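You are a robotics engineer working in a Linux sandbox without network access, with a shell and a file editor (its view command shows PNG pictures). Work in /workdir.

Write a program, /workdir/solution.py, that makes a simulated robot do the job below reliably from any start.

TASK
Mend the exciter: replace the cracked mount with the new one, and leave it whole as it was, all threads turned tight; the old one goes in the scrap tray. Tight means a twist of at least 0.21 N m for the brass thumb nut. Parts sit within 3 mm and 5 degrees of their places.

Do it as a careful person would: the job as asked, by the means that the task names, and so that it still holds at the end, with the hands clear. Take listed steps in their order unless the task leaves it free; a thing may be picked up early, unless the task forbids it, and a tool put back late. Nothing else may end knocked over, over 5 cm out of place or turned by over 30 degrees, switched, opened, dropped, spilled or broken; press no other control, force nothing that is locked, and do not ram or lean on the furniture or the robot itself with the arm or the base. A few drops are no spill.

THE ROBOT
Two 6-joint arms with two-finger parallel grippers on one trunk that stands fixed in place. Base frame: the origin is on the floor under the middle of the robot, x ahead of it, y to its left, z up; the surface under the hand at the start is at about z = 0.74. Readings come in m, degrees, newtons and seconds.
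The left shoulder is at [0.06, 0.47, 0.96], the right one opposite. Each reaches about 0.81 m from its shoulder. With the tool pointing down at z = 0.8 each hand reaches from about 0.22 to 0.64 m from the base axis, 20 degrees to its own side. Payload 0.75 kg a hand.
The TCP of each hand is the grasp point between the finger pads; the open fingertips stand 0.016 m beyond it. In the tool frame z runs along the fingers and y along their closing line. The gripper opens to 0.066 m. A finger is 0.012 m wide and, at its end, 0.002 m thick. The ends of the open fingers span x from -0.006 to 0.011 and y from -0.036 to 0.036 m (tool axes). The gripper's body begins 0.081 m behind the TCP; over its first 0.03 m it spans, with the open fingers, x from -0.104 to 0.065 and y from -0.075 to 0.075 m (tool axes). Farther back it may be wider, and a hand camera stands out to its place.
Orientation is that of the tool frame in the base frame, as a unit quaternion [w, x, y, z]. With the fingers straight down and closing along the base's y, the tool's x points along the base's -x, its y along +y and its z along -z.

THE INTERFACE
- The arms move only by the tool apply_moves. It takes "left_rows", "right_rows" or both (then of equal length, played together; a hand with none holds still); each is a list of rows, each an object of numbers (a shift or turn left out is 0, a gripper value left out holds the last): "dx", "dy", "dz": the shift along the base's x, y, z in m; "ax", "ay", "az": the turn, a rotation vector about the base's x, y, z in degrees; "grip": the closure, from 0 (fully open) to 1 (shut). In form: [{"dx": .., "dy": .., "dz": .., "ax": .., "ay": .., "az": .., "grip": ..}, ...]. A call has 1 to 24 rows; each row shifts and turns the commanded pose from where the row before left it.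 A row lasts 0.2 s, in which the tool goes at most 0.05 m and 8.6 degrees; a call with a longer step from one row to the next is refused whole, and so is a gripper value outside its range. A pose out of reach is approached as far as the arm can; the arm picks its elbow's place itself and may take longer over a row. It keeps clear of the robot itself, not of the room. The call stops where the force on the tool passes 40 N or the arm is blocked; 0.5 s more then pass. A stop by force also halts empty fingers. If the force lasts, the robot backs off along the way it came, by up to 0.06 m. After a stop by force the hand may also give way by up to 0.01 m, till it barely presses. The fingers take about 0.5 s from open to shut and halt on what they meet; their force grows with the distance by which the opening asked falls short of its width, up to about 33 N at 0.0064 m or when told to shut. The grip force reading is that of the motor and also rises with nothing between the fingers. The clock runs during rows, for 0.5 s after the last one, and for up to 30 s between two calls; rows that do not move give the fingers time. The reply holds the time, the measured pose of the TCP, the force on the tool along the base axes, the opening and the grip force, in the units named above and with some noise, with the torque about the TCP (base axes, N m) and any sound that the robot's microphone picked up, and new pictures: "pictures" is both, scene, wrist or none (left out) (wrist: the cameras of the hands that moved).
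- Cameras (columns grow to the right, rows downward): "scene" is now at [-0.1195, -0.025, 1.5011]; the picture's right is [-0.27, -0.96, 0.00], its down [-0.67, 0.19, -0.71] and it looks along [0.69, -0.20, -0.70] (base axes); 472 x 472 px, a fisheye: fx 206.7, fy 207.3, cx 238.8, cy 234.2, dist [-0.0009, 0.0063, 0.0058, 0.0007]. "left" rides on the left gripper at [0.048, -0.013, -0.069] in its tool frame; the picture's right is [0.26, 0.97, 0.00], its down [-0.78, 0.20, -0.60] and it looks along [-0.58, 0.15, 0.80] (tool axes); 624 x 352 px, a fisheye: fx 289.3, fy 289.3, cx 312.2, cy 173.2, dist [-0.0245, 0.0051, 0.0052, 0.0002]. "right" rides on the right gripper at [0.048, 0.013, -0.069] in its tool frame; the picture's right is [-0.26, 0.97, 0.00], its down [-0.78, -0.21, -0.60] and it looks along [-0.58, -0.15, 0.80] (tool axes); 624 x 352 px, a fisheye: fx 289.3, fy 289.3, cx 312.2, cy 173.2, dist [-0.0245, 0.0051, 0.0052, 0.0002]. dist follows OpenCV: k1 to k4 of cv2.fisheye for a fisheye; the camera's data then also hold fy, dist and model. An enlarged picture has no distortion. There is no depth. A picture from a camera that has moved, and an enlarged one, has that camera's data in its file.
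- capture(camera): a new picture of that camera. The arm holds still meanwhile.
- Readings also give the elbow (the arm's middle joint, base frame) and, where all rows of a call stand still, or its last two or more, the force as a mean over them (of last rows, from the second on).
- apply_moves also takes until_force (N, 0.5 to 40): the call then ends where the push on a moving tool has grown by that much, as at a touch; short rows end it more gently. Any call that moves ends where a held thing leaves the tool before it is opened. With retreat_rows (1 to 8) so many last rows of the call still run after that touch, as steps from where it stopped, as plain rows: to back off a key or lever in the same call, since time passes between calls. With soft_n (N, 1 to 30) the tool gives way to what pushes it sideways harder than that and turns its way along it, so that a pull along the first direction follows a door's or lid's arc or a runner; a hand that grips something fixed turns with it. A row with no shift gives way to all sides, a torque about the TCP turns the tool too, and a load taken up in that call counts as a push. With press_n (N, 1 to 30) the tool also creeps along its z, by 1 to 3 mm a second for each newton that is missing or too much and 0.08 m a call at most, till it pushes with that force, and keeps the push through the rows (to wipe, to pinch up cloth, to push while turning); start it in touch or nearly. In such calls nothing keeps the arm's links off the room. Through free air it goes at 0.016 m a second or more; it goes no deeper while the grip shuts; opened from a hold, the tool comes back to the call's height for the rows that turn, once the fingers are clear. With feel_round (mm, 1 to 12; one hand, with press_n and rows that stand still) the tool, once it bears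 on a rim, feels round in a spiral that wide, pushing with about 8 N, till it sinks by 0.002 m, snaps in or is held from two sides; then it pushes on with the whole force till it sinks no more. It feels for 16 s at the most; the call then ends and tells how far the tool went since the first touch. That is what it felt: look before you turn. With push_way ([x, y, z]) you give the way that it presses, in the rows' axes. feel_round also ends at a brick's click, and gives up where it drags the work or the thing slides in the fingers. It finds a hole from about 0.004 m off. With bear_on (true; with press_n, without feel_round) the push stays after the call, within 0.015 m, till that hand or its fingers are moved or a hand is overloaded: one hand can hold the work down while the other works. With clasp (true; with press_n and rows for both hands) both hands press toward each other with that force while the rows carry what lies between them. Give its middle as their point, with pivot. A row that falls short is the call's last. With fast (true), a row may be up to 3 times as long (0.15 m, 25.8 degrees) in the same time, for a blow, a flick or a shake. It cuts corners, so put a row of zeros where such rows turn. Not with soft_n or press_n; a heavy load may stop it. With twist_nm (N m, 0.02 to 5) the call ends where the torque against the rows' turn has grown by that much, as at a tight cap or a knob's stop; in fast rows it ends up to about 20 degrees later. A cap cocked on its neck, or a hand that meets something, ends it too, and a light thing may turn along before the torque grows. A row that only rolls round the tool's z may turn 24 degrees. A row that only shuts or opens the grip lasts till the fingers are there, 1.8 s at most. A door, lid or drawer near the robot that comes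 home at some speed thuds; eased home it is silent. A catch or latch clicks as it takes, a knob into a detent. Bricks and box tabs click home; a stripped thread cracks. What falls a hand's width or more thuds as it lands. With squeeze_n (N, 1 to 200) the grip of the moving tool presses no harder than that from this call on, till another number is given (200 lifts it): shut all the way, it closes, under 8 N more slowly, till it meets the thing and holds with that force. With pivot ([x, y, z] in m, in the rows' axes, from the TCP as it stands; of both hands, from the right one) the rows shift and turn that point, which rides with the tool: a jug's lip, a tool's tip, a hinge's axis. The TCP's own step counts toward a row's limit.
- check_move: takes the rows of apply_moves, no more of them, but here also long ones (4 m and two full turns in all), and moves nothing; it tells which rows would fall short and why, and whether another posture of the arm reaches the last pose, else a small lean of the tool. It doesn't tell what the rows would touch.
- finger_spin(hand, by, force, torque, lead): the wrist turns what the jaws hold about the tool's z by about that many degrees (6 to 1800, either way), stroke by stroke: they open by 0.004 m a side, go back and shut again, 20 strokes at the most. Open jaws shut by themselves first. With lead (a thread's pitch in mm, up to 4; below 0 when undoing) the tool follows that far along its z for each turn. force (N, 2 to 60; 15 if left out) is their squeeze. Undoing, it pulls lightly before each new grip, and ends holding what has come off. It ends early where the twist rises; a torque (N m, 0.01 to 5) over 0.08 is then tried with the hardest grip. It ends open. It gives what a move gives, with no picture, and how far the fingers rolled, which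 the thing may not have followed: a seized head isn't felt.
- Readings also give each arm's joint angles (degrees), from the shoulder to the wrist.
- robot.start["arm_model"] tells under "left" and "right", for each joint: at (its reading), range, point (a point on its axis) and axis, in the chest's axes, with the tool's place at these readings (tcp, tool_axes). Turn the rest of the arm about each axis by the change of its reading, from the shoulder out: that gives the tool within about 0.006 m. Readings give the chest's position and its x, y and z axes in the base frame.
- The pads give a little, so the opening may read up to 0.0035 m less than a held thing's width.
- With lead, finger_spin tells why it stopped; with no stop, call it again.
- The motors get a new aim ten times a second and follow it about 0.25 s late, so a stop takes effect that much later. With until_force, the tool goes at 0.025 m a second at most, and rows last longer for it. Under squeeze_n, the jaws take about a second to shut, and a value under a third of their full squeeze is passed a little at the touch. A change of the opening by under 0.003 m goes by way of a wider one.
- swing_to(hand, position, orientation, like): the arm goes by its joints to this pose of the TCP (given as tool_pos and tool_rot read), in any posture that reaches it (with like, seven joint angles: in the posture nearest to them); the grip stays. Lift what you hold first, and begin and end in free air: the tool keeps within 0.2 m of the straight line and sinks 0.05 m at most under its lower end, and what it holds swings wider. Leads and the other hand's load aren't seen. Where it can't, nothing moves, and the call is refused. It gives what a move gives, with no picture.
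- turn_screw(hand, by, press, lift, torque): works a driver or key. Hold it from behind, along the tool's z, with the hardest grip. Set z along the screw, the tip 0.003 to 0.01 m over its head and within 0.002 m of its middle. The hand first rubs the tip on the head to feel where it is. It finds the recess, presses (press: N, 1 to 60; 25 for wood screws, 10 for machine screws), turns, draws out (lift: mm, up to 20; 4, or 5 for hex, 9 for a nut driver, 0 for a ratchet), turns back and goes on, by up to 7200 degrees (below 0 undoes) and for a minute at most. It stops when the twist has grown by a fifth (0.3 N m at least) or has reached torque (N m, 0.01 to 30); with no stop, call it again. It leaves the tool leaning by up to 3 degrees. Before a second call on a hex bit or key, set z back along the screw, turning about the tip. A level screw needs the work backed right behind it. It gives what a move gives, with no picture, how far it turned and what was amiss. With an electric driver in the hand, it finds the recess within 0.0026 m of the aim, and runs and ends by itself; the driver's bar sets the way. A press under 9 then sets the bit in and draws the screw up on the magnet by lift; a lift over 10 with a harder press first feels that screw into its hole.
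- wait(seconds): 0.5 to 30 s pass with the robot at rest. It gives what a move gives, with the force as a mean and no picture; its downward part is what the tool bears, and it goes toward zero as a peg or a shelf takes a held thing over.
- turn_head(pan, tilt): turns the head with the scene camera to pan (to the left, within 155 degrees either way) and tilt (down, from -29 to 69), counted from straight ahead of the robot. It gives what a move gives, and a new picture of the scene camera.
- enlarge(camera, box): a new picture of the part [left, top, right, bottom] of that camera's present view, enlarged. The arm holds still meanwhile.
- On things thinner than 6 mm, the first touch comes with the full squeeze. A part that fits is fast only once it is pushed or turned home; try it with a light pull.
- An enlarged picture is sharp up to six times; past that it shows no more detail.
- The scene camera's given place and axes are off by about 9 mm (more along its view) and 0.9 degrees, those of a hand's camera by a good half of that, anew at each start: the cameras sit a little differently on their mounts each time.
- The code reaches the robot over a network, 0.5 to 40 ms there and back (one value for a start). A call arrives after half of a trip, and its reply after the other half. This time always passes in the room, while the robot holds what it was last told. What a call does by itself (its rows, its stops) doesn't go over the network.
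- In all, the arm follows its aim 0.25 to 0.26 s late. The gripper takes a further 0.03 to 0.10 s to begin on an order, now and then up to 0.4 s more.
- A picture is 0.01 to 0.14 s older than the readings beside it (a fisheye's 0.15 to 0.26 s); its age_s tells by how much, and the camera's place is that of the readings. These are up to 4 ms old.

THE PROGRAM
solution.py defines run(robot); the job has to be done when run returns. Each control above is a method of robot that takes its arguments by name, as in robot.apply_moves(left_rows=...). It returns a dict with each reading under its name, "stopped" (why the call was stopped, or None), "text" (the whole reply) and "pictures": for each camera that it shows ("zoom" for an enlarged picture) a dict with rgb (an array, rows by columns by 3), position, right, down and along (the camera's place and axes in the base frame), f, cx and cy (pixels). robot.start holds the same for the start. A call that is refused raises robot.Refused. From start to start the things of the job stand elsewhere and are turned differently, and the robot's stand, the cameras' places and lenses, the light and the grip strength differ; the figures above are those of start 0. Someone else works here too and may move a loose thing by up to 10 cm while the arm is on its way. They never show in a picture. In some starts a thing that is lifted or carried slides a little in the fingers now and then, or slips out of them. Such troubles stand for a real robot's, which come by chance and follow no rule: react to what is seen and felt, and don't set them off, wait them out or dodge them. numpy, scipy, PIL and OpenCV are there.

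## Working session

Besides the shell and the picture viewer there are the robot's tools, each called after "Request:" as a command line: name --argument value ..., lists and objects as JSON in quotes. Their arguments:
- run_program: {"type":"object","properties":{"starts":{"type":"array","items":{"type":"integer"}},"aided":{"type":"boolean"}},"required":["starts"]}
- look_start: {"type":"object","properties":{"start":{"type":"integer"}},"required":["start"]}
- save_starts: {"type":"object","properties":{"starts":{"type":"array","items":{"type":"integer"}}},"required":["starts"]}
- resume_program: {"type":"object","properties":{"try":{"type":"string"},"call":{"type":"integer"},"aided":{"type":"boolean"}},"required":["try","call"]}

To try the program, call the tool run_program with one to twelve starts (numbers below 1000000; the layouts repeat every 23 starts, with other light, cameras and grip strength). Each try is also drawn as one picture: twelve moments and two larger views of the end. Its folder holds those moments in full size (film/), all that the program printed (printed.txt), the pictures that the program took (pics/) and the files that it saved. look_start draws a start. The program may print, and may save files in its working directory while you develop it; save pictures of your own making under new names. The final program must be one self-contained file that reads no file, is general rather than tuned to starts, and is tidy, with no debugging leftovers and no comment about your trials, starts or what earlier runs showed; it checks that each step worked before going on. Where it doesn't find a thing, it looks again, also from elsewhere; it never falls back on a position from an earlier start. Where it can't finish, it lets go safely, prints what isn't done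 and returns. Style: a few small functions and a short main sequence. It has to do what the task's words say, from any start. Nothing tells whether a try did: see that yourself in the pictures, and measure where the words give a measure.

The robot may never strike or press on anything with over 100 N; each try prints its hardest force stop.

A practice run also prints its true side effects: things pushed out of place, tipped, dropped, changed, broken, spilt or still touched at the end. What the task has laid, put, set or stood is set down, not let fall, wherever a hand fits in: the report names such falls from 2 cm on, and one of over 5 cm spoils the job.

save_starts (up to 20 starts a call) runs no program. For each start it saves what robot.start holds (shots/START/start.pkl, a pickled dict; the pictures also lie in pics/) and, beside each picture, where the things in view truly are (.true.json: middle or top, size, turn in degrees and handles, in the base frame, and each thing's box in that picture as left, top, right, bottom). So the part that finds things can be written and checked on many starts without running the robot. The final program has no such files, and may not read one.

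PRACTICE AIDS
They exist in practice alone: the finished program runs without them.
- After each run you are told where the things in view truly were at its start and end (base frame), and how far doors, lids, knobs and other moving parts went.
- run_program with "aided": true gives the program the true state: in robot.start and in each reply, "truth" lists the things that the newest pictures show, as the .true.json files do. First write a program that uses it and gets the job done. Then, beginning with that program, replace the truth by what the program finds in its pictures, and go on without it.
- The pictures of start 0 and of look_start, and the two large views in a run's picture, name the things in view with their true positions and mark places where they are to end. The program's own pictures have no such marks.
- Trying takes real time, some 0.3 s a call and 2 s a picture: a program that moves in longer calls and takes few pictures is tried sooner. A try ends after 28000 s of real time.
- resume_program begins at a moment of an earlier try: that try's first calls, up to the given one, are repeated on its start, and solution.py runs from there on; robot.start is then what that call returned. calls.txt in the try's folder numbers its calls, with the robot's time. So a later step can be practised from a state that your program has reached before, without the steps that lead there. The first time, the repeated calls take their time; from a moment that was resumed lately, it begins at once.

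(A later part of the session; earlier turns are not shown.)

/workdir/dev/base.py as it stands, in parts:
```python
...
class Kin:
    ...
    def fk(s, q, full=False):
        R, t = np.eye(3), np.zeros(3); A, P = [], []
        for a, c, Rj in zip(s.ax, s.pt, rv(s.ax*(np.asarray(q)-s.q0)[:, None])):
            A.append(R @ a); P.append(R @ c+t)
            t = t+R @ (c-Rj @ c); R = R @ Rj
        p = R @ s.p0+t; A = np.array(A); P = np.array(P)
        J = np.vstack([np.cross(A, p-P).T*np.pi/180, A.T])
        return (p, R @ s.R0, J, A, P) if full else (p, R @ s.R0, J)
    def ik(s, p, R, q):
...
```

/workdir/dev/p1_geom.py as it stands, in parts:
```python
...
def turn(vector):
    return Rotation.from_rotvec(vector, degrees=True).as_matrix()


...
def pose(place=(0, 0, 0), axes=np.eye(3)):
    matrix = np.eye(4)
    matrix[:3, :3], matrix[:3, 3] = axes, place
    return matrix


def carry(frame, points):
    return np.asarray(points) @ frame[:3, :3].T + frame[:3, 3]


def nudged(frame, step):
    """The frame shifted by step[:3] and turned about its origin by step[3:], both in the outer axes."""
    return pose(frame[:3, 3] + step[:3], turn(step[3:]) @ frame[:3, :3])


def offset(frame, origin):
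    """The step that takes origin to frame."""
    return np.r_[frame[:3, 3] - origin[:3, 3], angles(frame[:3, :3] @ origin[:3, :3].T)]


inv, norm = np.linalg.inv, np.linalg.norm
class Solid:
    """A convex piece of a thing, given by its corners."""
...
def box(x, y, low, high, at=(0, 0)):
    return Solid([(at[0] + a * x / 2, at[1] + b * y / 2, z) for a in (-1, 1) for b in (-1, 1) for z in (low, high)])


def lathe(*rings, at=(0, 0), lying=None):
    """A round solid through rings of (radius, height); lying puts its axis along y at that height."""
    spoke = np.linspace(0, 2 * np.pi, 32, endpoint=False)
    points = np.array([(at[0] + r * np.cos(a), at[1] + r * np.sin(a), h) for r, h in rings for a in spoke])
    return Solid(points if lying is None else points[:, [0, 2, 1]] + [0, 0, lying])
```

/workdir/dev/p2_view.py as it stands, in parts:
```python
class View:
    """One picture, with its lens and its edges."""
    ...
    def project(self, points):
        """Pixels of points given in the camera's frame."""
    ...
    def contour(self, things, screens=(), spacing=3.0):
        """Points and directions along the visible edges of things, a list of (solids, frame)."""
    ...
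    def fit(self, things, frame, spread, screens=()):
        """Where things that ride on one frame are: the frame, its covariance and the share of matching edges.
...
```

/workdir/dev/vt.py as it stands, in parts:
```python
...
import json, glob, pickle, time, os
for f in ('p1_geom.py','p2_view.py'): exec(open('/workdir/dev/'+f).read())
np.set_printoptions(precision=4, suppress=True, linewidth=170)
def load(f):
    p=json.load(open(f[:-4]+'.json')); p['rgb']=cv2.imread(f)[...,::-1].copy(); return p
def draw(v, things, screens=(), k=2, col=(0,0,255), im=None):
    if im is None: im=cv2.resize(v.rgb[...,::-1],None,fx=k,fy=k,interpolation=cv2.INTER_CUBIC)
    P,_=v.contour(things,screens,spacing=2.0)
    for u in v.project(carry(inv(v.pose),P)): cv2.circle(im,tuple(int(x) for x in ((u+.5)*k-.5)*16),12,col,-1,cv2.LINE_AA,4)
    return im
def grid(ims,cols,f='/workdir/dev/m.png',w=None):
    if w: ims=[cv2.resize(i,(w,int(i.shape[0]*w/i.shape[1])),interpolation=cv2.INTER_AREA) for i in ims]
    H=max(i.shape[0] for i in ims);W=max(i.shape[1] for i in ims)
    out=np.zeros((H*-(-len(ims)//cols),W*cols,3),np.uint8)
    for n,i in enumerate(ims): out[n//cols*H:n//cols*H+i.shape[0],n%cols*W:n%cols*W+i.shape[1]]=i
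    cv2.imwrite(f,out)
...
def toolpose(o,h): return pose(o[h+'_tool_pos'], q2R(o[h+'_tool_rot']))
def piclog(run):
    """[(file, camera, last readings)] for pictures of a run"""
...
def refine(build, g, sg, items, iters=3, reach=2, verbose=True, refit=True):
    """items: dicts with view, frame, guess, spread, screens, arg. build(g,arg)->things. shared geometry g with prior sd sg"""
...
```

```bash
cd /workdir/dev; cat > p3_parts.py <<'EOF'


# ---------------------------------------------------------------- shapes, each standing on its own origin

def finger(side):
    """The wedge at the end of a finger and the rest of it, with the inner face of the tip at y = 0."""
    wedge = [(-2.6, 0, 16), (7.6, 0, 16), (-2.6, 2.2, 16), (7.2, 2.2, 16),
             (-18.4, 4.4, -28.7), (16, 4.4, -28.7), (-18.4, 20.7, -28.7), (16.4, 20.7, -28.7)]
    root = [(x, y, z) for z, xs, ys in ((-26, (-19, 17), (3, 21)), (-45, (-26, 30), (4, 28)), (-80, (-28, 30), (4, 28)))
            for x in xs for y in ys]
    scale = np.array([1, side, 1]) / 1000
    return [Solid(wedge * scale), Solid(root * scale, drawn=False)]


FINGERS = {side: finger(side) for side in (1, -1)}
EOF
sed -i "s/'p2_view.py')/'p2_view.py','p3_parts.py')/" vt.py
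cat >> vt.py <<'EOF'
def fingers(gap,T=np.eye(4)): return [(FINGERS[s],T@pose((0,s*gap/2,0))) for s in (1,-1)]
def calib(pic,T,gap=0.066):
    v=View(pic); M=inv(T)@v.pose; v.pose=M
    F,C,sh=v.fit(fingers(gap),np.eye(4),[.005,.004,.006,.3,.3,.3]); return inv(F)@M, M, sh
EOF
cat > t2.py <<'EOF'
from vt import *
def build(g,arg=None):
    bx,by,bh,px,py,rb,rn,rm,lm,zm,cb,Bx,By,Bo,ph,nh,rw,lw=g
    bed=[box(Bx,By,-.012,0,(Bo,0)),box(bx,by,0,bh)]
    plat=[box(px,py,.038,ph),lathe((rm,-lm),(rm,lm),lying=zm),lathe((rw,-lw),(rw,lw),lying=zm),box(.03,.034,.046,.056)]
    plat[-1].drawn=False
    out=[(bed+plat,pose())]
    for y in (.078,-.078):
        mount=lathe((.02,.014),(.02,.038)); mount.drawn=False
        out.append(([mount,lathe((rb,.046),(rb,.061-cb),(rb-cb,.061)),lathe((rn,.061),(rn,nh)),lathe((.004,.076),(.004,.078),(.003,.079))],pose((0,y,0))))
    return out
g=np.array([100,230,14,52,200,15,14.8,20,22,73,3,270,660,35,46,76,11,32])*1e-3
if __name__=='__main__':
  items=[];ims=[]
  for s in (0,3,11,13):
    L=piclog(f'../runs/007_start{s}')
    bed=[t for t in json.load(open(f'../shots/{s}/pics/000_scene.true.json'))['things'] if t['name']=='exciter bed'][0]
    B=pose([*bed['centre'][:2],.752],turn([0,0,bed['yaw']+90]))
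    for h in ('right','left'):
        Ls=[x for x in L if x[1]==h]; M,M0,sh=calib(load(Ls[-6][0]),toolpose(Ls[-6][2],h)); print(s,h,'cal',offset(M,M0)*[1e3,1e3,1e3,1,1,1],sh)
        for f,c,o in Ls[:16]:
            v=View(load(f)); T=v.pose@inv(M0); v.pose=T@M
            W=pose(T[:3,3]); place=inv(W)@B; th=[(a,place@b) for a,b in build(g)]; sp=[.008,.008,.008,3,3,3]
            t=time.time(); F,C,sh=v.fit(th,W,sp,fingers(.066,T)); Tt=W@inv(F)@T
            print(s,h,(offset(Tt,T)*[1e3,1e3,1e3,1,1,1]).round(1),round(sh,2),(np.sqrt(np.diag(C))*[1e3,1e3,1e3,1,1,1]).round(2),round(time.time()-t,2))
            items.append(dict(f=f,h=h,s=s,T=T,Tt=Tt,M=M,B=B,o=o,sh=sh))
            if len(items)%16==3: ims.append(draw(v,[(a,F@b) for a,b in th],fingers(.066,T),k=1.25))
  pickle.dump(items,open('loc.pkl','wb')); grid(ims[:6],2)
EOF
export OMP_NUM_THREADS=1 OPENBLAS_NUM_THREADS=1; python3 t2.py > t2.out; head -36 t2.out; grep cal t2.out
```

```text
0 right cal [-1.7574  4.6989  1.8496 -0.1093  0.052   0.0438] 0.8844192490322558
0 right [-0.6 -2.4 -1.8 -4.  -0.4  0. ] 0.76 [0.18 0.15 0.24 0.06 0.07 0.07] 0.33
0 right [ 1.5 -2.2 -0.6 -4.3 -1.2 -0.6] 0.77 [0.17 0.16 0.24 0.06 0.07 0.06] 0.35
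0 right [ 0.5 -1.7 -1.7 -4.2 -0.9 -0.8] 0.73 [0.14 0.14 0.22 0.07 0.06 0.06] 0.27
0 right [ 1.3 -1.9 -0.7 -3.8 -2.  -1.6] 0.75 [0.13 0.13 0.18 0.05 0.07 0.05] 0.31
0 right [-3.7  0.3 -6.8 -3.9  0.2  0.4] 0.73 [0.16 0.2  0.23 0.06 0.07 0.09] 0.31
0 right [ 1.8  2.4  0.4 -2.8 -1.9 -0.1] 0.78 [0.13 0.12 0.14 0.05 0.05 0.06] 0.24
0 right [-1.  -0.6 -4.2 -3.9 -1.  -0.8] 0.7 [0.19 0.21 0.38 0.08 0.08 0.1 ] 0.22
0 right [ 1.2  1.5 -1.  -3.1 -1.2  0.1] 0.71 [0.18 0.13 0.18 0.05 0.07 0.07] 0.24
0 right [ 2.   0.7  0.1 -3.  -1.9 -0.5] 0.83 [0.2  0.18 0.23 0.05 0.06 0.07] 0.28
0 right [ 0.8 -1.8 -1.4 -4.1 -0.9 -0.4] 0.75 [0.15 0.14 0.23 0.07 0.06 0.07] 0.28
0 right [-1.3 -2.1 -3.3 -4.  -0.4  0.1] 0.69 [0.19 0.17 0.25 0.06 0.07 0.07] 0.26
0 right [-2.  -0.4 -5.7 -3.5 -0.8 -0.1] 0.79 [0.18 0.21 0.38 0.07 0.08 0.1 ] 0.23
0 right [-3.8  0.1 -6.5 -3.4 -0.2  0.6] 0.69 [0.14 0.17 0.24 0.07 0.06 0.09] 0.25
0 right [ 0.1 -0.5 -1.9 -3.6 -1.2 -0.3] 0.8 [0.13 0.15 0.22 0.06 0.06 0.04] 0.37
0 right [-4.2  0.7 -6.  -3.4  0.2  0.8] 0.72 [0.17 0.16 0.26 0.06 0.07 0.07] 0.34
0 right [ 1.2  0.8 -0.8 -2.9 -1.8 -0.7] 0.81 [0.18 0.18 0.22 0.05 0.06 0.07] 0.39
0 left cal [  1.3312   0.2187 -11.4201   0.0801  -0.007   -0.3286] 0.8263690146566357
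0 left [ 0.2  0.2 -0.6  1.4 -1.5 -0.2] 0.68 [0.18 0.18 0.27 0.07 0.07 0.08] 0.33
0 left [-0.7 -0.3  0.2  1.3 -1.4 -0.5] 0.7 [0.2  0.2  0.25 0.07 0.07 0.06] 0.36
0 left [-1.  -0.6  0.8  1.3 -1.4 -0.8] 0.75 [0.21 0.2  0.24 0.06 0.08 0.07] 0.28
0 left [-0.8 -0.4  0.2  1.3 -1.4 -0.7] 0.79 [0.2  0.2  0.24 0.07 0.07 0.06] 0.29
0 left [-0.   0.5 -2.5  1.4 -1.3 -0.3] 0.81 [0.16 0.18 0.27 0.07 0.07 0.05] 0.35
0 left [-0.8 -1.5  0.6  1.3 -1.5 -0.6] 0.71 [0.18 0.13 0.18 0.05 0.07 0.06] 0.31
0 left [-0.2  0.6 -2.1  1.5 -1.3 -0.3] 0.82 [0.18 0.19 0.28 0.07 0.07 0.08] 0.35
0 left [-0.2 -0.2  0.2  1.4 -1.4 -0.3] 0.77 [0.18 0.18 0.25 0.06 0.07 0.06] 0.39
0 left [-0.9 -0.7  0.4  1.3 -1.4 -0.6] 0.67 [0.21 0.21 0.24 0.06 0.08 0.07] 0.43
0 left [-1.1 -0.4 -0.5  1.3 -1.4 -0.7] 0.72 [0.17 0.15 0.25 0.07 0.06 0.07] 0.39
0 left [-0.5 -1.1  0.1  1.4 -1.4 -0.5] 0.71 [0.21 0.15 0.19 0.05 0.08 0.06] 0.31
0 left [-0.2  0.3 -1.9  1.5 -1.3 -0.1] 0.72 [0.21 0.2  0.36 0.08 0.08 0.08] 0.44
0 left [-0.2  0.5 -0.8  1.4 -1.4 -0.4] 0.7 [0.16 0.13 0.22 0.07 0.06 0.09] 0.39
0 left [ 0.1  0.  -4.3  1.4 -1.   0.2] 0.77 [0.24 0.27 0.34 0.08 0.08 0.07] 0.35
0 left [-0.6 -0.7  0.3  1.3 -1.4 -0.5] 0.71 [0.26 0.27 0.24 0.07 0.09 0.07] 0.31
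0 left [-1.7 -0.3 -1.   1.3 -1.3 -0.7] 0.71 [0.18 0.15 0.28 0.07 0.06 0.07] 0.37
3 right cal [-4.2785 -3.8721  4.9962  0.0087  0.0268 -0.227 ] 0.8806982383881383
3 right [-0.5 -5.1 -0.6 -2.   1.8 -0.1] 0.76 [0.16 0.13 0.22 0.05 0.07 0.05] 0.42
0 right cal [-1.7574  4.6989  1.8496 -0.1093  0.052   0.0438] 0.8844192490322558
0 left cal [  1.3312   0.2187 -11.4201   0.0801  -0.007   -0.3286] 0.8263690146566357
3 right cal [-4.2785 -3.8721  4.9962  0.0087  0.0268 -0.227 ] 0.8806982383881383
3 left cal [ 2.4324 -2.0945 -5.5655  0.0136 -0.1131  0.1585] 0.9005225417996955
11 right cal [ 5.1362  0.6562 -6.1519 -0.2533  0.0697  0.2232] 0.8722764264230248
11 left cal [-0.7947  0.4115  2.3883 -0.0642  0.2837 -0.2715] 0.7768279684907422
13 right cal [ 0.3314  3.7027 -5.6882 -0.2038  0.2317  0.0316] 0.8317887789094539
13 left cal [-8.7009  2.4974  8.4582 -0.2478 -0.0102  0.3487] 0.8445973406991409
```

View /workdir/dev/m.png

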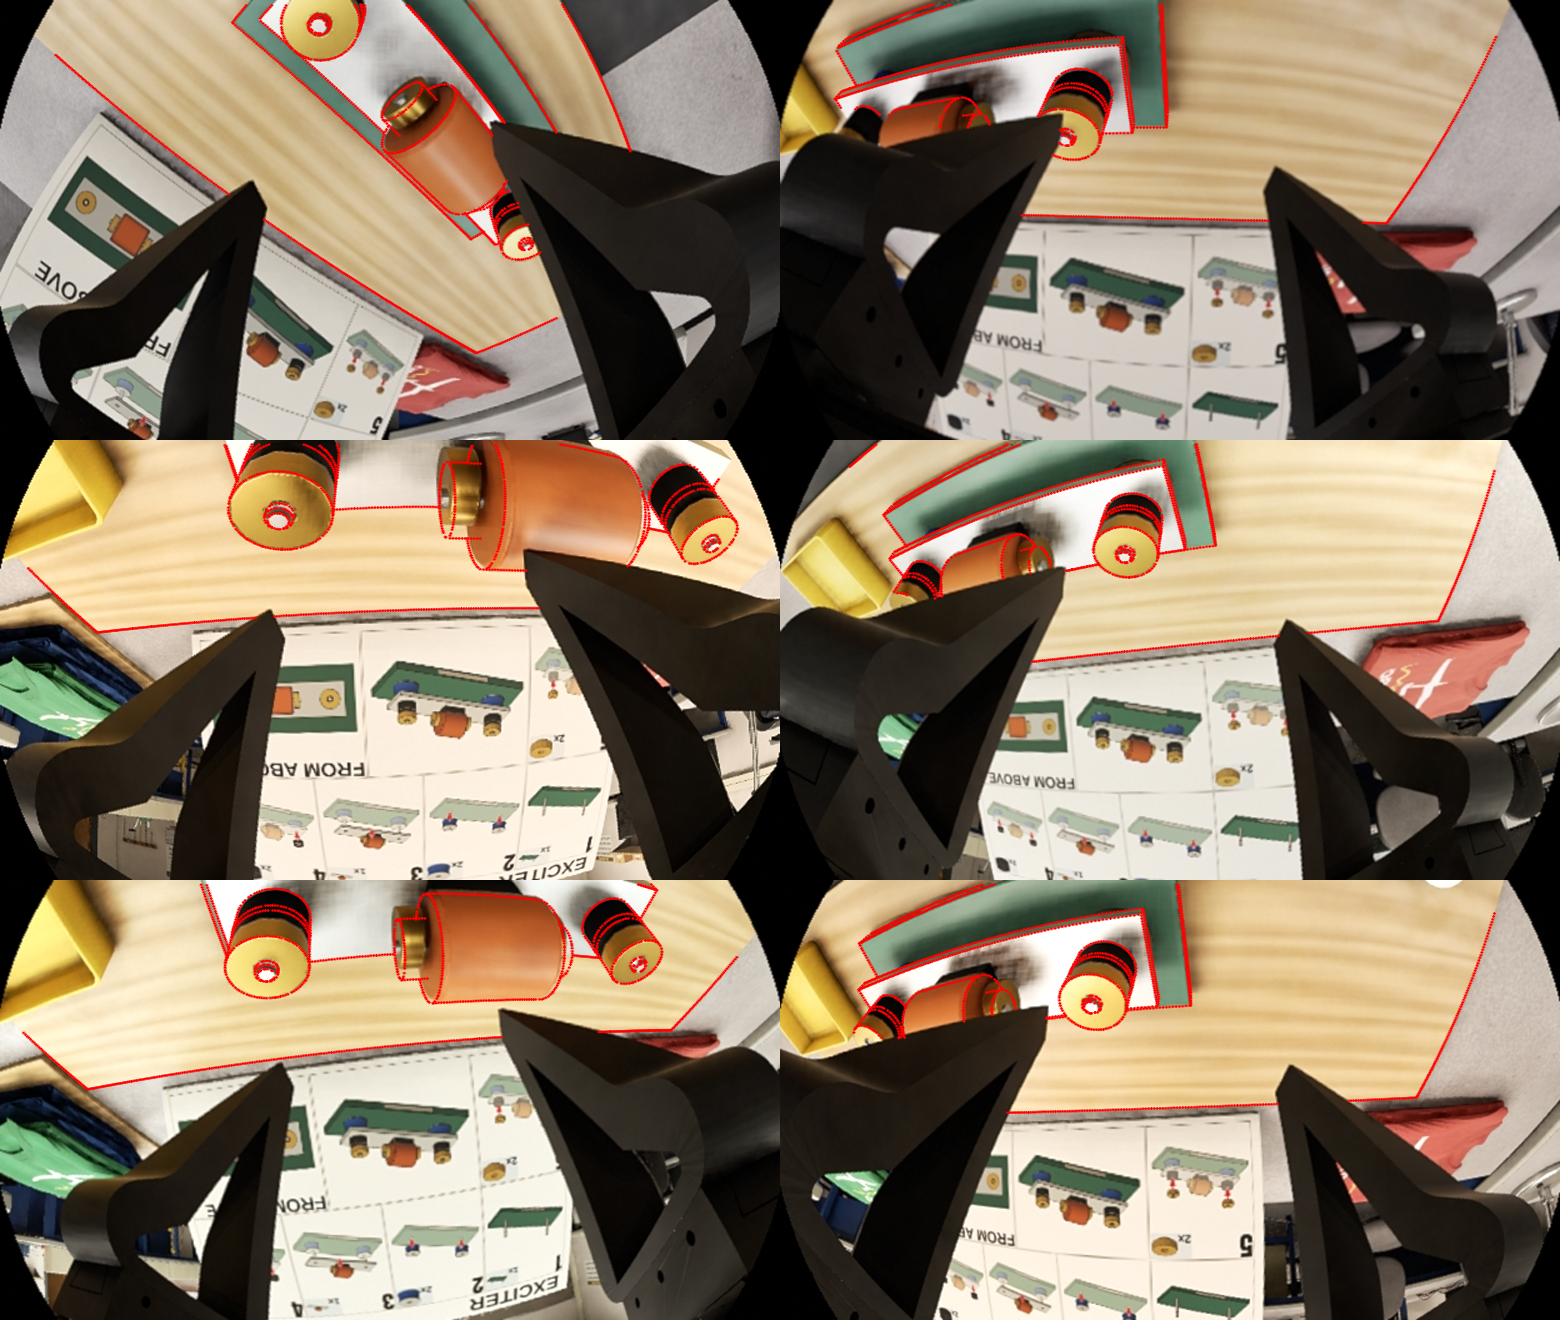

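```bash
cd /workdir/dev; cat > t3.py <<'EOF'
from t2 import *
its=pickle.load(open('loc.pkl','rb')); print(sorted(round(i['sh'],2) for i in its)[:10])
def build2(g,arg=None):
    th=build(g[:18]); zw,cm,rs,zs=g[18:]
    bx,by,bh,px,py,rb,rn,rm,lm,zm,cb,Bx,By,Bo,ph,nh,rw,lw=g[:18]
    th[0][0][3]=lathe((rm-cm,-lm),(rm,-lm+cm),(rm,lm-cm),(rm-cm,lm),lying=zm)
    th[0][0][4]=lathe((rw,-lw),(rw,lw),lying=zw)
    for k in (1,2): th[k][0][3]=lathe((.004,.076),(.004,zs),(rs,.079))
    return th
items=[]
for i in its[::3]:
    v=View(load(i['f'])); v.pose=inv(i['B'])@i['Tt']@i['M']
    items.append(dict(view=v,frame=np.eye(4),guess=np.eye(4),spread=[.01]*3+[3]*3,screens=fingers(.066,inv(i['B'])@i['Tt'])))
g2=np.r_[g,.070,.002,.003,.078]
print('bx,by,bh,px,py,rb,rn,rm,lm,zm,cb,Bx,By,Bo,ph,nh,rw,lw,zw,cm,rs,zs')
sg=np.ones(22)*.002; sg[[11,12]]=.0002
g2=refine(build2,g2,sg,items,iters=3,reach=3); g2=refine(build2,g2,sg,items,iters=3,reach=2)
EOF
cat > t4.py <<'EOF'
from vt import *
import base
its=pickle.load(open('loc.pkl','rb'))
for s in (0,3,11,13):
  d=pickle.load(open(f'../shots/{s}/start.pkl','rb'))
  for h in ('right','left'):
    K=base.Kin(d['arm_model'][h]); X=[];Y=[];Q=[]
    for i in its:
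        if i['s']!=s or i['h']!=h: continue
        q=K.ik(i['T'][:3,3],i['T'][:3,:3],np.array(i['o'][h+'_joint angles'])[K.keep]); qt=K.ik(i['Tt'][:3,3],i['Tt'][:3,:3],q)
        p,R,J,A,P=K.fk(q,True); J=J.copy(); J[:3]*=1e3
        e=offset(i['Tt'],i['T'])*[1e3,1e3,1e3,1,1,1]; Y.append(e); Q.append(qt-q)
        tool=np.block([[R,np.zeros((3,3))],[np.zeros((3,3)),R]])
        grav=np.array([np.cross(A[j],p-0.1*R[:,2]-P[j])[2] for j in range(6)])
        X.append(np.c_[J,np.eye(6)[:,[0,1,2,5]],tool,J*grav])
    X=np.array(X);Y=np.array(Y);Q=np.array(Q); W=np.array([1/.3]*3+[1/.08]*3)
    print(s,h,'dq mean',Q.mean(0).round(2),'sd',Q.std(0).round(2))
    for name,sd in (('joints',[2]*6+[.5,.5,.01,.3]+[.01]*3+[.001]*3+[.001]*6),('+tool',[2]*6+[.5,.5,.01,.3]+[1]*3+[.3]*3+[.001]*6),('+grav',[2]*6+[.5,.5,.01,.3]+[1]*3+[.3]*3+[3]*6)):
        A=(X*W[:,None]).reshape(-1,X.shape[2]); y=(Y*W).ravel(); th=np.linalg.solve(A.T@A+np.diag(1/np.array(sd)**2),A.T@y)
        print('   ',name,'res',(Y-X@th).std(0).round(2),th[:6].round(2),th[10:16].round(1) if name!='joints' else '',th[16:].round(1) if name=='+grav' else '')
EOF
export OMP_NUM_THREADS=1 OPENBLAS_NUM_THREADS=1; python3 t3.py > t3.out & python3 t4.py; wait; cat t3.out
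```

```text
0 right dq mean [ 1.29  1.09 -1.67 -4.4   2.11  2.99] sd [0.06 0.25 0.54 0.08 0.37 0.22]
    joints res [0.39 0.45 0.86 0.07 0.09 0.06] [ 1.16  0.23 -0.25 -4.21  1.46  2.18]  
    +tool res [0.36 0.37 0.81 0.06 0.08 0.05] [ 1.14  0.41 -0.35 -4.1   1.45  2.58] [-0.2 -0.2 -1.2  0.3 -0.1  0.1] 
    +grav res [0.43 0.39 0.66 0.06 0.08 0.04] [ 1.09  1.24 -2.09 -4.12  1.49  2.56] [-0.3 -0.1 -1.2  0.3 -0.   0.1] [ 0.   1.5 -5.3  1.7  3.   0. ]
0 left dq mean [ 0.66 -0.01  0.16 -2.1  -0.11  0.49] sd [0.05 0.1  0.18 0.09 0.19 0.12]
    joints res [0.54 0.29 0.49 0.07 0.05 0.08] [ 0.59 -0.4   0.89 -1.94 -0.49 -0.05]  
    +tool res [0.27 0.15 0.46 0.06 0.05 0.08] [ 0.62 -0.11  0.54 -1.9  -0.46  0.24] [ 0.7  0.4 -1.3 -0.2  0.  -0. ] 
    +grav res [0.23 0.13 0.44 0.05 0.05 0.07] [ 0.61 -0.71  0.61 -1.92 -0.54  0.26] [ 1.3  0.4 -1.3 -0.2  0.2 -0. ] [ 0.  -1.1  0.4  5.5  1.6  0. ]
3 right dq mean [-0.29  1.72 -3.27 -0.36  4.18  0.33] sd [0.13 0.94 1.88 0.19 1.37 0.67]
    joints res [0.92 0.37 0.54 0.13 0.56 0.26] [-0.19  0.04 -0.14 -0.66  2.69  1.61]  
    +tool res [0.87 0.47 0.52 0.15 0.55 0.25] [-0.21  0.34 -0.37 -0.6   2.64  1.76] [-0.3 -0.2 -1.7  0.1  0.   0. ] 
    +grav res [0.92 0.46 0.58 0.13 0.53 0.24] [-0.23  0.17 -0.88 -0.57  2.4   1.64] [ 0.8 -0.2 -1.3  0.1  0.3  0. ] [ 0.  -0.3 -1.4 10.5 -1.6  0. ]
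3 left dq mean [ 1.47 -1.04  1.91 -2.7  -3.04 -1.94] sd [0.27 1.08 2.13 0.67 1.66 0.67]
    joints res [1.22 0.7  0.53 0.18 0.75 0.13] [ 1.29 -0.31  0.5  -2.37 -2.41 -3.11]  
    +tool res [1.17 0.51 0.44 0.14 0.75 0.11] [ 1.26 -0.27  0.45 -2.29 -2.19 -2.85] [ 1.4 -0.3 -0.8 -0.1 -0.3  0.1] 
    +grav res [1.2  0.57 0.37 0.11 0.73 0.13] [ 1.29 -1.42  0.69 -2.27 -2.13 -2.83] [ 1.5 -0.3 -0.6 -0.2 -0.3  0.1] [ 0.  -1.8 -0.1  0.8  7.5  0. ]
11 right dq mean [-0.63 -1.69  2.42  2.63 -1.77 -1.65] sd [0.11 0.4  0.78 0.33 0.41 0.44]
    joints res [0.25 0.49 0.36 0.09 0.12 0.07] [-0.55 -0.55  0.23  2.55 -0.8  -1.47]  
    +tool res [0.32 0.21 0.34 0.04 0.06 0.05] [-0.58 -0.56  0.27  2.47 -0.56 -1.41] [ 1.   0.7 -0.7 -0.  -0.3 -0. ] 
    +grav res [0.32 0.22 0.32 0.05 0.06 0.05] [-0.58 -0.52  0.58  2.46 -0.57 -1.4 ] [ 1.   0.7 -0.7 -0.  -0.4 -0. ] [ 0.   0.1  1.  -0.8 -1.6  0. ]
11 left dq mean [ 0.3   0.74 -1.29 -1.25  1.64  1.65] sd [0.08 0.26 0.52 0.42 0.42 0.43]
    joints res [0.56 0.54 0.45 0.19 0.22 0.14] [ 0.24 -0.01  0.13 -1.09  0.93  0.96]  
    +tool res [0.22 0.47 0.46 0.08 0.07 0.1 ] [ 0.22  0.24 -0.19 -1.04  0.61  1.3 ] [ 0.4  0.4 -0.6 -0.2  0.5 -0. ] 
    +grav res [0.22 0.48 0.44 0.08 0.07 0.09] [ 0.22  0.34 -0.67 -1.03  0.63  1.3 ] [ 0.5  0.4 -0.6 -0.2  0.6 -0. ] [ 0.   0.2 -1.6  1.7  2.8 -0. ]
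13 right dq mean [-0.48  0.77 -1.91  0.17  3.04 -6.65] sd [0.12 0.33 0.72 0.12 0.48 0.18]
    joints res [0.71 1.16 0.51 0.04 0.08 0.08] [-0.27  0.05 -0.55  0.01  2.31 -5.73]  
    +tool res [0.4  0.49 0.38 0.08 0.04 0.07] [-0.35  0.38 -0.94 -0.06  2.28 -6.04] [ 1.9  0.9 -1.9 -0.3  0.1 -0.1] 
    +grav res [0.4  0.52 0.24 0.08 0.04 0.07] [-0.36  1.34 -1.7  -0.06  2.33 -6.05] [ 1.8  0.9 -2.2 -0.3  0.1 -0.1] [ 0.   1.5 -1.9  0.8  1.6 -0. ]
13 left dq mean [-0.13 -1.05  1.91  0.7  -1.61  3.11] sd [0.13 0.31 0.65 0.26 0.46 0.32]
    joints res [0.39 0.59 0.63 0.09 0.15 0.07] [-0.12 -0.22  0.39  0.66 -0.92  3.36]  
    +tool res [0.25 0.35 0.46 0.06 0.08 0.08] [-0.13 -0.21  0.35  0.59 -0.68  2.96] [ 1.5 -0.3 -0.6  0.2 -0.2 -0.1] 
    +grav res [0.24 0.36 0.34 0.06 0.09 0.07] [-0.13 -0.69  0.17  0.6  -0.68  2.95] [ 1.6 -0.3 -0.3  0.2 -0.2 -0.1] [ 0.  -0.7 -1.   1.6  3.2 -0. ]
[np.float64(0.52), np.float64(0.57), np.float64(0.65), np.float64(0.66), np.float64(0.67), np.float64(0.67), np.float64(0.67), np.float64(0.67), np.float64(0.68), np.float64(0.68)]
bx,by,bh,px,py,rb,rn,rm,lm,zm,cb,Bx,By,Bo,ph,nh,rw,lw,zw,cm,rs,zs
0 share 0.633 [ 99.79 230.01  13.7   51.93 200.15  14.82  14.77  20.47  21.94  72.73   3.71 269.92 660.1   35.13  45.87  75.99  11.08  32.02  69.43   1.94   3.01  77.81]
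1 share 0.686 [ 99.67 230.    13.58  51.88 200.22  14.75  14.75  20.69  21.92  72.5    4.41 269.79 660.04  35.11  45.86  75.98  11.23  31.99  68.77   1.92   3.01  77.71]
2 share 0.700 [ 99.6  229.95  13.57  51.83 200.22  14.72  14.73  20.78  21.93  72.38   4.97 269.68 659.96  35.08  45.88  75.97  11.55  31.94  67.85   1.93   3.    77.69]
sd [0.07 0.09 0.09 0.04 0.08 0.03 0.02 0.03 0.03 0.05 0.21 0.09 0.15 0.07 0.05 0.05 0.08 0.05 0.14 0.03 0.04 0.09]
0 share 0.709 [ 99.65 229.94  13.49  51.85 200.29  14.71  14.74  20.8   21.93  72.31   5.29 269.55 659.92  35.06  45.87  75.95  11.74  31.91  67.24   1.94   3.01  77.68]
1 share 0.716 [ 99.69 229.93  13.43  51.85 200.31  14.7   14.73  20.82  21.92  72.26   5.54 269.49 659.86  35.05  45.85  75.94  11.86  31.89  66.73   1.94   3.01  77.64]
2 share 0.730 [ 99.73 229.91  13.37  51.84 200.31  14.7   14.74  20.82  21.92  72.21   5.72 269.42 659.8   35.04  45.83  75.92  11.88  31.88  66.43   1.93   3.    77.58]
sd [0.08 0.1  0.09 0.04 0.08 0.03 0.02 0.03 0.03 0.06 0.23 0.09 0.16 0.07 0.06 0.06 0.05 0.04 0.08 0.04 0.05 0.15]
```

```bash
cd /workdir/dev
cat >> p3_parts.py <<'EOF'
BOARD = [box(0.27, 0.66, -0.012, 0, at=(0.035, 0))]
STUDS = {"left": 0.078, "right": -0.078}
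BED = [box(0.1, 0.23, 0, 0.0136)] + [lathe((0.004, 0.014), (0.004, 0.0778), (0.003, 0.079), at=(0, y))
                                     for y in STUDS.values()]
SHAPES = {
    "nut": [lathe((0.0148, 0), (0.0148, 0.015))],
    "bush": [lathe((0.0148, 0), (0.0148, 0.010), (0.010, 0.015))],
    "mount": [lathe((0.02, 0), (0.02, 0.024))],
    "platform": [box(0.052, 0.2, 0, 0.008), box(0.03, 0.034, 0.008, 0.018),
                 lathe((0.019, -0.022), (0.021, -0.02), (0.021, 0.02), (0.019, 0.022), lying=0.034),
                 lathe((0.012, -0.032), (0.012, 0.032), lying=0.028)],
    "tray": [box(0.1, 0.12, 0, 0.03)],
}
EOF
cat > p4_hand.py <<'EOF'


# ---------------------------------------------------------------- the arms

OPEN = 0.066
DOWN = np.diag([-1.0, 1.0, -1.0])
FRICTION = np.array([0.2, 1.45, 0.25, 0.25, 0.25, 0.25])


class Hand:
    """One arm. Its poses are in the bed's frame, corrected by what its camera has seen."""

    def __init__(self, robot, side, base):
        self.robot, self.side, self.base = robot, side, base
        model, chest = robot.start["arm_model"][side], np.array(robot.start["chest position"])
        self.used = np.any(model["axis"], axis=1)
        self.home, self.pivots = np.array(model["at"])[self.used], np.array(model["point"])[self.used] + chest
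        self.axes = np.array(model["axis"])[self.used]
        self.axes /= norm(self.axes, axis=1, keepdims=True)
        self.tool = pose(model["tcp"] + chest, Rotation.from_matrix(np.transpose(model["tool_axes"])).as_matrix())
        self.error = np.zeros(18)
        self.doubt = np.diag(np.square([1, 0.7, 0.7, 2.5, 2.5, 3.5, 0.015, 0.015, 0.012, 0.1, 0.1, 1.5,
                                        0.0015, 0.001, 0.0015, 0.3, 0.3, 0.3]))
        self.bias, self.way = np.array([0, -0.5, -0.6, 0, 0, 0]), np.zeros(6)
        self.camera = None
        self.read(robot.start)
        self.order = self.reading

    def chain(self, joints):
        """The tool's pose at these joint angles, and its step for a degree of each joint."""
        link, axes, pivots = np.eye(4), [], []
        for axis, pivot, matrix in zip(self.axes, self.pivots, turn(self.axes * (joints - self.home)[:, None])):
            axes.append(link[:3, :3] @ axis)
            pivots.append(carry(link, pivot))
            link = link @ pose(pivot - matrix @ pivot, matrix)
        tool = link @ self.tool
        return tool, np.vstack([np.radians(np.cross(axes, tool[:3, 3] - np.array(pivots))).T, np.transpose(axes)])

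    def solve(self, goal, joints):
        for _ in range(40):
            tool, jacobian = self.chain(joints)
            step = np.linalg.solve(jacobian, offset(goal, tool))
            joints = joints + step / max(1, np.abs(step).max() / 10)
            if np.abs(step).max() < 1e-3:
                return joints
        raise Trouble(f"a pose is out of the {self.side} arm's reach")

    def true(self, error=None):
        """Where the tool is."""
        error = self.error if error is None else error
        return nudged(self.base, error[6:12]) @ self.chain(self.joints + error[:6])[0] @ nudged(np.eye(4), error[12:])

    def joints_for(self, goal, near):
        goal = inv(nudged(self.base, self.error[6:12])) @ goal @ inv(nudged(np.eye(4), self.error[12:]))
        return self.solve(goal, near + self.error[:6]) - self.error[:6]

    def read(self, reply):
        w, x, y, z = reply[f"{self.side}_tool_rot"]
        self.reading = pose(reply[f"{self.side}_tool_pos"], Rotation.from_quat([x, y, z, w]).as_matrix())
        self.joints = self.solve(self.reading, np.array(reply[f"{self.side}_joint angles"])[self.used])
        self.gap, self.reply = reply[f"{self.side}_finger_gap"], reply
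        return reply

    def play(self, rows, **options):
        for first in range(0, len(rows), 24):
            reply = self.read(self.robot.apply_moves(**{f"{self.side}_rows": rows[first:first + 24]}, **options))
            if reply["stopped"]:
                print("STOPPED", reply["stopped"])
                self.order, self.way = self.chain(self.joints + self.bias)[0], np.zeros(6)
                return False
        return True

    def follow(self, path, settle=1):
        """Lead the joints through a path of angles, each ahead by its friction."""
        rows, last = [], self.joints
        for joints in [self.joints, *path]:
            ahead = (path[0] if joints is self.joints else joints) - last
            self.way = np.where(np.abs(ahead) > 0.02, np.sign(ahead), self.way)
            if joints is self.joints and len(path) == 1:
                continue
            order = self.chain(joints + self.bias + self.way * FRICTION)[0]
            step = offset(order, self.order)
            count = int(max(norm(step[:3]) / 0.045, norm(step[3:]) / 8.2)) + 1
            rows += [dict(zip(("dx", "dy", "dz", "ax", "ay", "az"), (step / count).tolist()))] * count
            self.order, last = order, joints
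        return self.play(rows + [{}] * settle)

    def move(self, goal, within=None, pace=0.025, tries=8):
        """Go straight to a pose; with within, correct the arm till the tool rests that near to it."""
        start, path = self.true(), [self.joints]
        step = offset(goal, start)
        count = int(max(norm(step[:3]) / pace, norm(step[3:]) / 7)) + 1
        for k in range(count):
            path.append(self.joints_for(nudged(start, step * (k + 1) / count), path[-1]))
        self.follow(path[1:])
        for k in range(tries if within else 0):
            miss = offset(goal, self.true())
            TRACE.append(np.r_[k, miss * [1e3, 1e3, 1e3, 1, 1, 1], path[-1] - self.joints, self.bias, self.way])
            if norm(miss[:3]) < within and norm(miss[3:]) < 0.6 + 200 * within:
                return True
            self.bias += 0.7 * (path[-1] - self.joints).clip(-1, 1)
            self.follow(path[-1:])
        return False

    def grip(self, gap, **options):
        self.play([{"grip": float(np.clip(1 - gap / OPEN, 0, 1))}, {}], **options)
        return self.gap

    def fingers(self, tool):
        return [(FINGERS[side], tool @ pose((0, side * self.gap / 2, 0))) for side in (1, -1)]

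    def calibrate(self):
        """Find the camera's place on the hand from the open fingers in its picture."""
        view = View(self.robot.capture(camera=self.side)["pictures"][self.side])
        view.pose = self.nominal = inv(self.reading) @ view.pose
        tool, _, share = view.fit(self.fingers(np.eye(4)), np.eye(4), [0.006, 0.004, 0.007, 0.3, 0.3, 0.3])
        self.camera = inv(tool) @ view.pose
        return share

    def look(self, things, screens=()):
        """Take a picture and learn from the known things in it where the hand is."""
        self.read(self.robot.apply_moves(**{f"{self.side}_rows": [{}]}, pictures="wrist"))
        view, tool = View(self.reply["pictures"][self.side]), self.true()
        view.pose = tool @ self.camera
        sizes = np.sqrt(np.diag(self.doubt)) / 100
        effect = np.transpose([offset(self.true(self.error + e), tool) for e in np.diag(sizes)]) / sizes
        self.doubt[12:, 12:] += np.diag(np.square([0.0003] * 3 + [0.05] * 3))
        prior = effect @ self.doubt @ effect.T
        room = np.linalg.cholesky(prior + np.diag(np.square([0.0015] * 3 + [0.4] * 3)))
        anchor = pose(tool[:3, 3])
        found, blur, share = view.fit([(solids, inv(anchor) @ frame) for solids, frame in things], anchor, room,
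                                      [*self.fingers(tool), *screens])
        seen = offset(anchor @ inv(found) @ tool, tool)
        if share > 0.45:
            gain = self.doubt @ effect.T @ inv(prior + blur)
            self.error, self.doubt = self.error + gain @ seen, self.doubt - gain @ effect @ self.doubt
        view.pose, view.share = self.true() @ self.camera, share
        print("  look", self.side, (seen * [1e3, 1e3, 1e3, 1, 1, 1]).round(1), round(share, 2))
        return view

    def shoulder(self):
        return carry(nudged(self.base, self.error[6:12]), self.pivots[1])


class Trouble(Exception):
    """A step has not worked."""


def tool_at(point, heading, lean, depth=0.0):
    """The tool's pose with the middle of the fingertips depth beyond a point, leaning back from a heading."""
    axes = turn([0, 0, heading]) @ turn([0, -lean, 0]) @ DOWN
    return pose(point - axes @ [0.0025, 0, 0.016 - depth], axes)


TRACE = []
EOF
cat > dbg.py <<'EOF'
import pickle, os, time
np.set_printoptions(precision=4, suppress=True, linewidth=170)
MM = np.array([1e3, 1e3, 1e3, 1, 1, 1])
class Log:
    def __init__(s, robot): s.r = robot; s.log = []; s.start = robot.start; s.Refused = robot.Refused
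    def __getattr__(s, name):
        def f(**kw):
            out = getattr(s.r, name)(**kw)
            rec = {k: v for k, v in out.items() if k != 'pictures'}
            rec['pictures'] = {c: {a: b for a, b in p.items() if a != 'rgb'} for c, p in (out.get('pictures') or {}).items()}
            s.log.append((name, kw, rec))
            return out
        return f
    def save(s): pickle.dump(s.log, open('log.pkl', 'wb'))
def truebed(o):
    t = [t for t in o['truth'] if t['name'] == 'exciter bed'][0]
    return pose([*t['centre'][:2], 0.752], turn([0, 0, t['yaw']+90]))
def extra(o): return [l for l in o['text'].split('\n') if not l.startswith(('left', 'right', 'chest', 'head', 'clock'))]
def st(h, tag=''):
    o = h.reply; print(tag, h.side, 'tip', (carry(h.true(), [0.0025, 0, 0.016])*1e3).round(1), 'z', h.true()[:3, 2].round(2), 'F', o[h.side+'_contact_force'], 'T', o[h.side+'_ft_torque'], 'gap', h.gap, o[h.side+'_gripper_force'], 'q6', h.joints[5].round(1), 't', o['clock'], extra(o) or '')
def heading(h, p): d = np.array(p)-h.shoulder(); return np.degrees(np.arctan2(d[1], d[0]))
def snap(name, v, things, screens=(), k=1.25):
    im = cv2.resize(v.rgb[..., ::-1], None, fx=k, fy=k, interpolation=cv2.INTER_CUBIC)
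    if things:
        P, _ = v.contour(things, screens, spacing=4.0)
        for u in v.project(carry(inv(v.pose), P)): cv2.circle(im, tuple(int(x) for x in ((u+.5)*k-.5)*16), 12, (0, 0, 255), -1, cv2.LINE_AA, 4)
    cv2.imwrite(f'{name}.png', im)
EOF
cat > build.sh <<'EOF'
#!/bin/bash
cd /workdir/dev; cat p[0-9]_*.py "$@" > ../solution.py; python3 -m py_compile ../solution.py
EOF
chmod +x build.sh
cat > e4.py <<'EOF'
def run(robot):
    r = Log(robot); base = inv(truebed(robot.start)); h = Hand(r, 'right', base); L = Hand(r, 'left', base)
    try:
        print('cal', h.calibrate())
        W = {'board': (BOARD+BED, pose()), 'plat': (SHAPES['platform'], pose((0, 0, .038)))}
        for s, y in STUDS.items():
            for n, z in (('mount', .014), ('bush', .046), ('nut', .061)): W[n+s] = (SHAPES[n], pose((0, y, z)))
        L.move(tool_at([-0.15, 0.35, 0.22], -20, 0))
        c = np.array([0, -0.078, 0.064]); hd = heading(h, c)
        for dz, le in ((0.09, 20), (0.05, 0), (0.025, 0)):
            h.move(tool_at(c+[0, 0, dz], hd, le), 0.001); h.look(W.values()); st(h)
        rng = np.random.default_rng(0)
        for i in range(12): h.move(tool_at(c+[0, 0, 0.025]+rng.uniform(-3, 3, 3)*1e-3, hd, 0), 0.0005)
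        h.move(tool_at(c+[0, 0, 0.025], hd, 0), 0.001)
        h.move(tool_at(c, hd, 0), 0.001, pace=0.008); v = h.look(W.values()); st(h); snap('a0', v, W.values())
        nut = W.pop('nutright')
        for i in range(3):
            o = h.read(r.finger_spin(hand='right', by=-360)); st(h, 'spin')
            v = h.look(W.values(), [nut]); st(h)
            F, C, sh = v.fit([(nut[0], pose())], nut[1], [.0005, .0005, .003, .3, .3, .1], h.fingers(h.true())); nut = (nut[0], F)
            print('nut', offset(F, pose())*MM, sh); snap(f'a{i+1}', v, [nut])
    finally:
        r.save(); np.save('trace.npy', TRACE)
EOF
./build.sh dbg.py e4.py
```

```text
(no output)
```

Request:
run_program --starts '[0]' --aided true

```text
start 0: the program ran to its end; ended at 275 s after 162 calls; force stops 0; side effects: ex nut is still touched; picture: runs/008_start0/film.png
truly, at the start (base frame, m): exciter bed middle [0.495, -0.085, 0.791], turned -90.0 degrees; motor platform middle [0.495, -0.085, 0.817], turned -90.0 degrees; mount middle [0.381, 0.117, 0.759], turned -5.0 degrees; top bush middle [0.495, -0.007, 0.805], turned -90.0 degrees; mount middle [0.495, -0.163, 0.778], turned -90.0 degrees; top bush middle [0.495, -0.163, 0.805], turned -90.0 degrees; brass thumb nut middle [0.495, -0.007, 0.82], turned -90.0 degrees; brass thumb nut middle [0.495, -0.163, 0.82], turned -90.0 degrees; cracked mount middle [0.495, -0.007, 0.778], turned -90.0 degrees; scrap tray top [0.47, -0.33, 0.756], turned -90.0 degrees; scrap tray middle [0.47, -0.33, 0.767], turned -90.0 degrees; exciter repair board middle [0.53, -0.085, 0.746], turned -90.0 degrees
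truly, at the end (base frame, m): exciter bed middle [0.495, -0.085, 0.791], turned -90.0 degrees; motor platform middle [0.495, -0.085, 0.817], turned -90.0 degrees; mount middle [0.381, 0.117, 0.759], turned -5.0 degrees; top bush middle [0.495, -0.007, 0.805], turned -90.0 degrees; mount middle [0.494, -0.163, 0.778], turned -90.0 degrees; top bush middle [0.494, -0.163, 0.805], turned -87.0 degrees; brass thumb nut middle [0.495, -0.007, 0.82], turned -90.0 degrees; brass thumb nut middle [0.494, -0.163, 0.822], turned -110.0 degrees; scrap tray top [0.47, -0.33, 0.756], turned -90.0 degrees; exciter repair board middle [0.53, -0.085, 0.746], turned -90.0 degrees; scrap tray middle [0.47, -0.33, 0.767], turned -90.0 degrees; exciter leaflet middle [0.785, -0.052, 0.873], turned -90.0 degrees
cal 0.8533751068600385
  look right [-0.1 -0.9 -2.9 -3.3 -0.7 -0.1] 0.78
 right tip [ -0.9 -78.3 149.7] z [ 0.3   0.15 -0.94] F [0.9, 1.1, 4.5] T [-0.12, 0.11, 0.03] gap 0.0659 0.0 q6 -0.0 t 13.5 
  look right [-0.1  0.6  1.2 -0.5 -0.1 -0.1] 0.77
 right tip [ -0.6 -78.2 115.5] z [ 0.01 -0.01 -1.  ] F [1.7, 1.4, 3.9] T [-0.12, 0.22, -0.01] gap 0.0659 0.0 q6 -2.5 t 23.5 
  look right [ 0.2 -0.4 -0.2 -0.   0.  -0.1] 0.78
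 right tip [ -0.3 -82.1  85.7] z [-0.   -0.01 -1.  ] F [-3.9, -2.2, 2.0] T [0.07, -0.08, 0.02] gap 0.0659 0.1 q6 -2.7 t 33.3 
  look right [-0.3 -0.2  0.1 -0.   0.  -0. ] 0.76
 right tip [  0.7 -77.4  64. ] z [ 0.01  0.01 -1.  ] F [-4.8, -3.2, 2.3] T [-0.16, 0.16, 0.05] gap 0.0659 0.0 q6 -3.0 t 148.6 
spin right tip [ -0.2 -77.7  66.3] z [ 0. -0. -1.] F [0.3, -2.1, 0.3] T [0.28, 0.03, -0.02] gap 0.0295 12.4 q6 -175.2 t 182.1 ['fingers rolled: -153.0', 'strokes: 5', 'stopped: the arm has no room for the strokes']
  look right [ 1.3 -0.4 -0.2 -0.2  0.2 -0.1] 0.8
 right tip [  1.1 -78.2  66.1] z [ 0.   -0.01 -1.  ] F [0.8, -1.3, 0.0] T [0.37, 0.08, -0.03] gap 0.029 31.8 q6 -175.3 t 182.8 
nut [ -0.1217 -78.5091  61.3481   0.0624  -0.0137   0.0003] 0.5475086302159589
spin right tip [  3.3 -78.5  71.4] z [ 0.   -0.01 -1.  ] F [-3.1, -1.6, -0.6] T [0.19, -0.19, -0.05] gap 0.045 0.0 q6 -157.6 t 248.3 ['fingers rolled: -190.0', 'strokes: 7']
  look right [ 0.6  0.7 -0.2 -0.2  0.2  0.2] 0.77
 right tip [  3.7 -78.   71.2] z [-0.   -0.01 -1.  ] F [-2.3, -2.4, -0.8] T [0.21, -0.15, -0.06] gap 0.045 0.1 q6 -157.6 t 249.0 
nut [  0.1448 -78.2783  62.3653   0.09     0.0207  -0.0002] 0.6945079880537935
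spin right tip [  2.  -77.2  70.3] z [ 0.01 -0.04 -1.  ] F [2.3, 0.2, -0.5] T [0.21, 0.07, -0.05] gap 0.0296 13.0 q6 -175.1 t 273.9 ['fingers rolled: -3.0', 'strokes: 3', 'stopped: the arm has no room for the strokes']
  look right [ 0.2 -0.3  0.3  0.1  0.1  0.1] 0.79
 right tip [  2.3 -77.5  70.5] z [ 0.01 -0.04 -1.  ] F [10.1, 5.3, 3.2] T [0.13, 0.44, -0.01] gap 0.0288 31.8 q6 -175.1 t 275.2 
nut [  0.0807 -78.4413  62.2428   0.1152   0.0258  -0.0003] 0.5909688663851431
```

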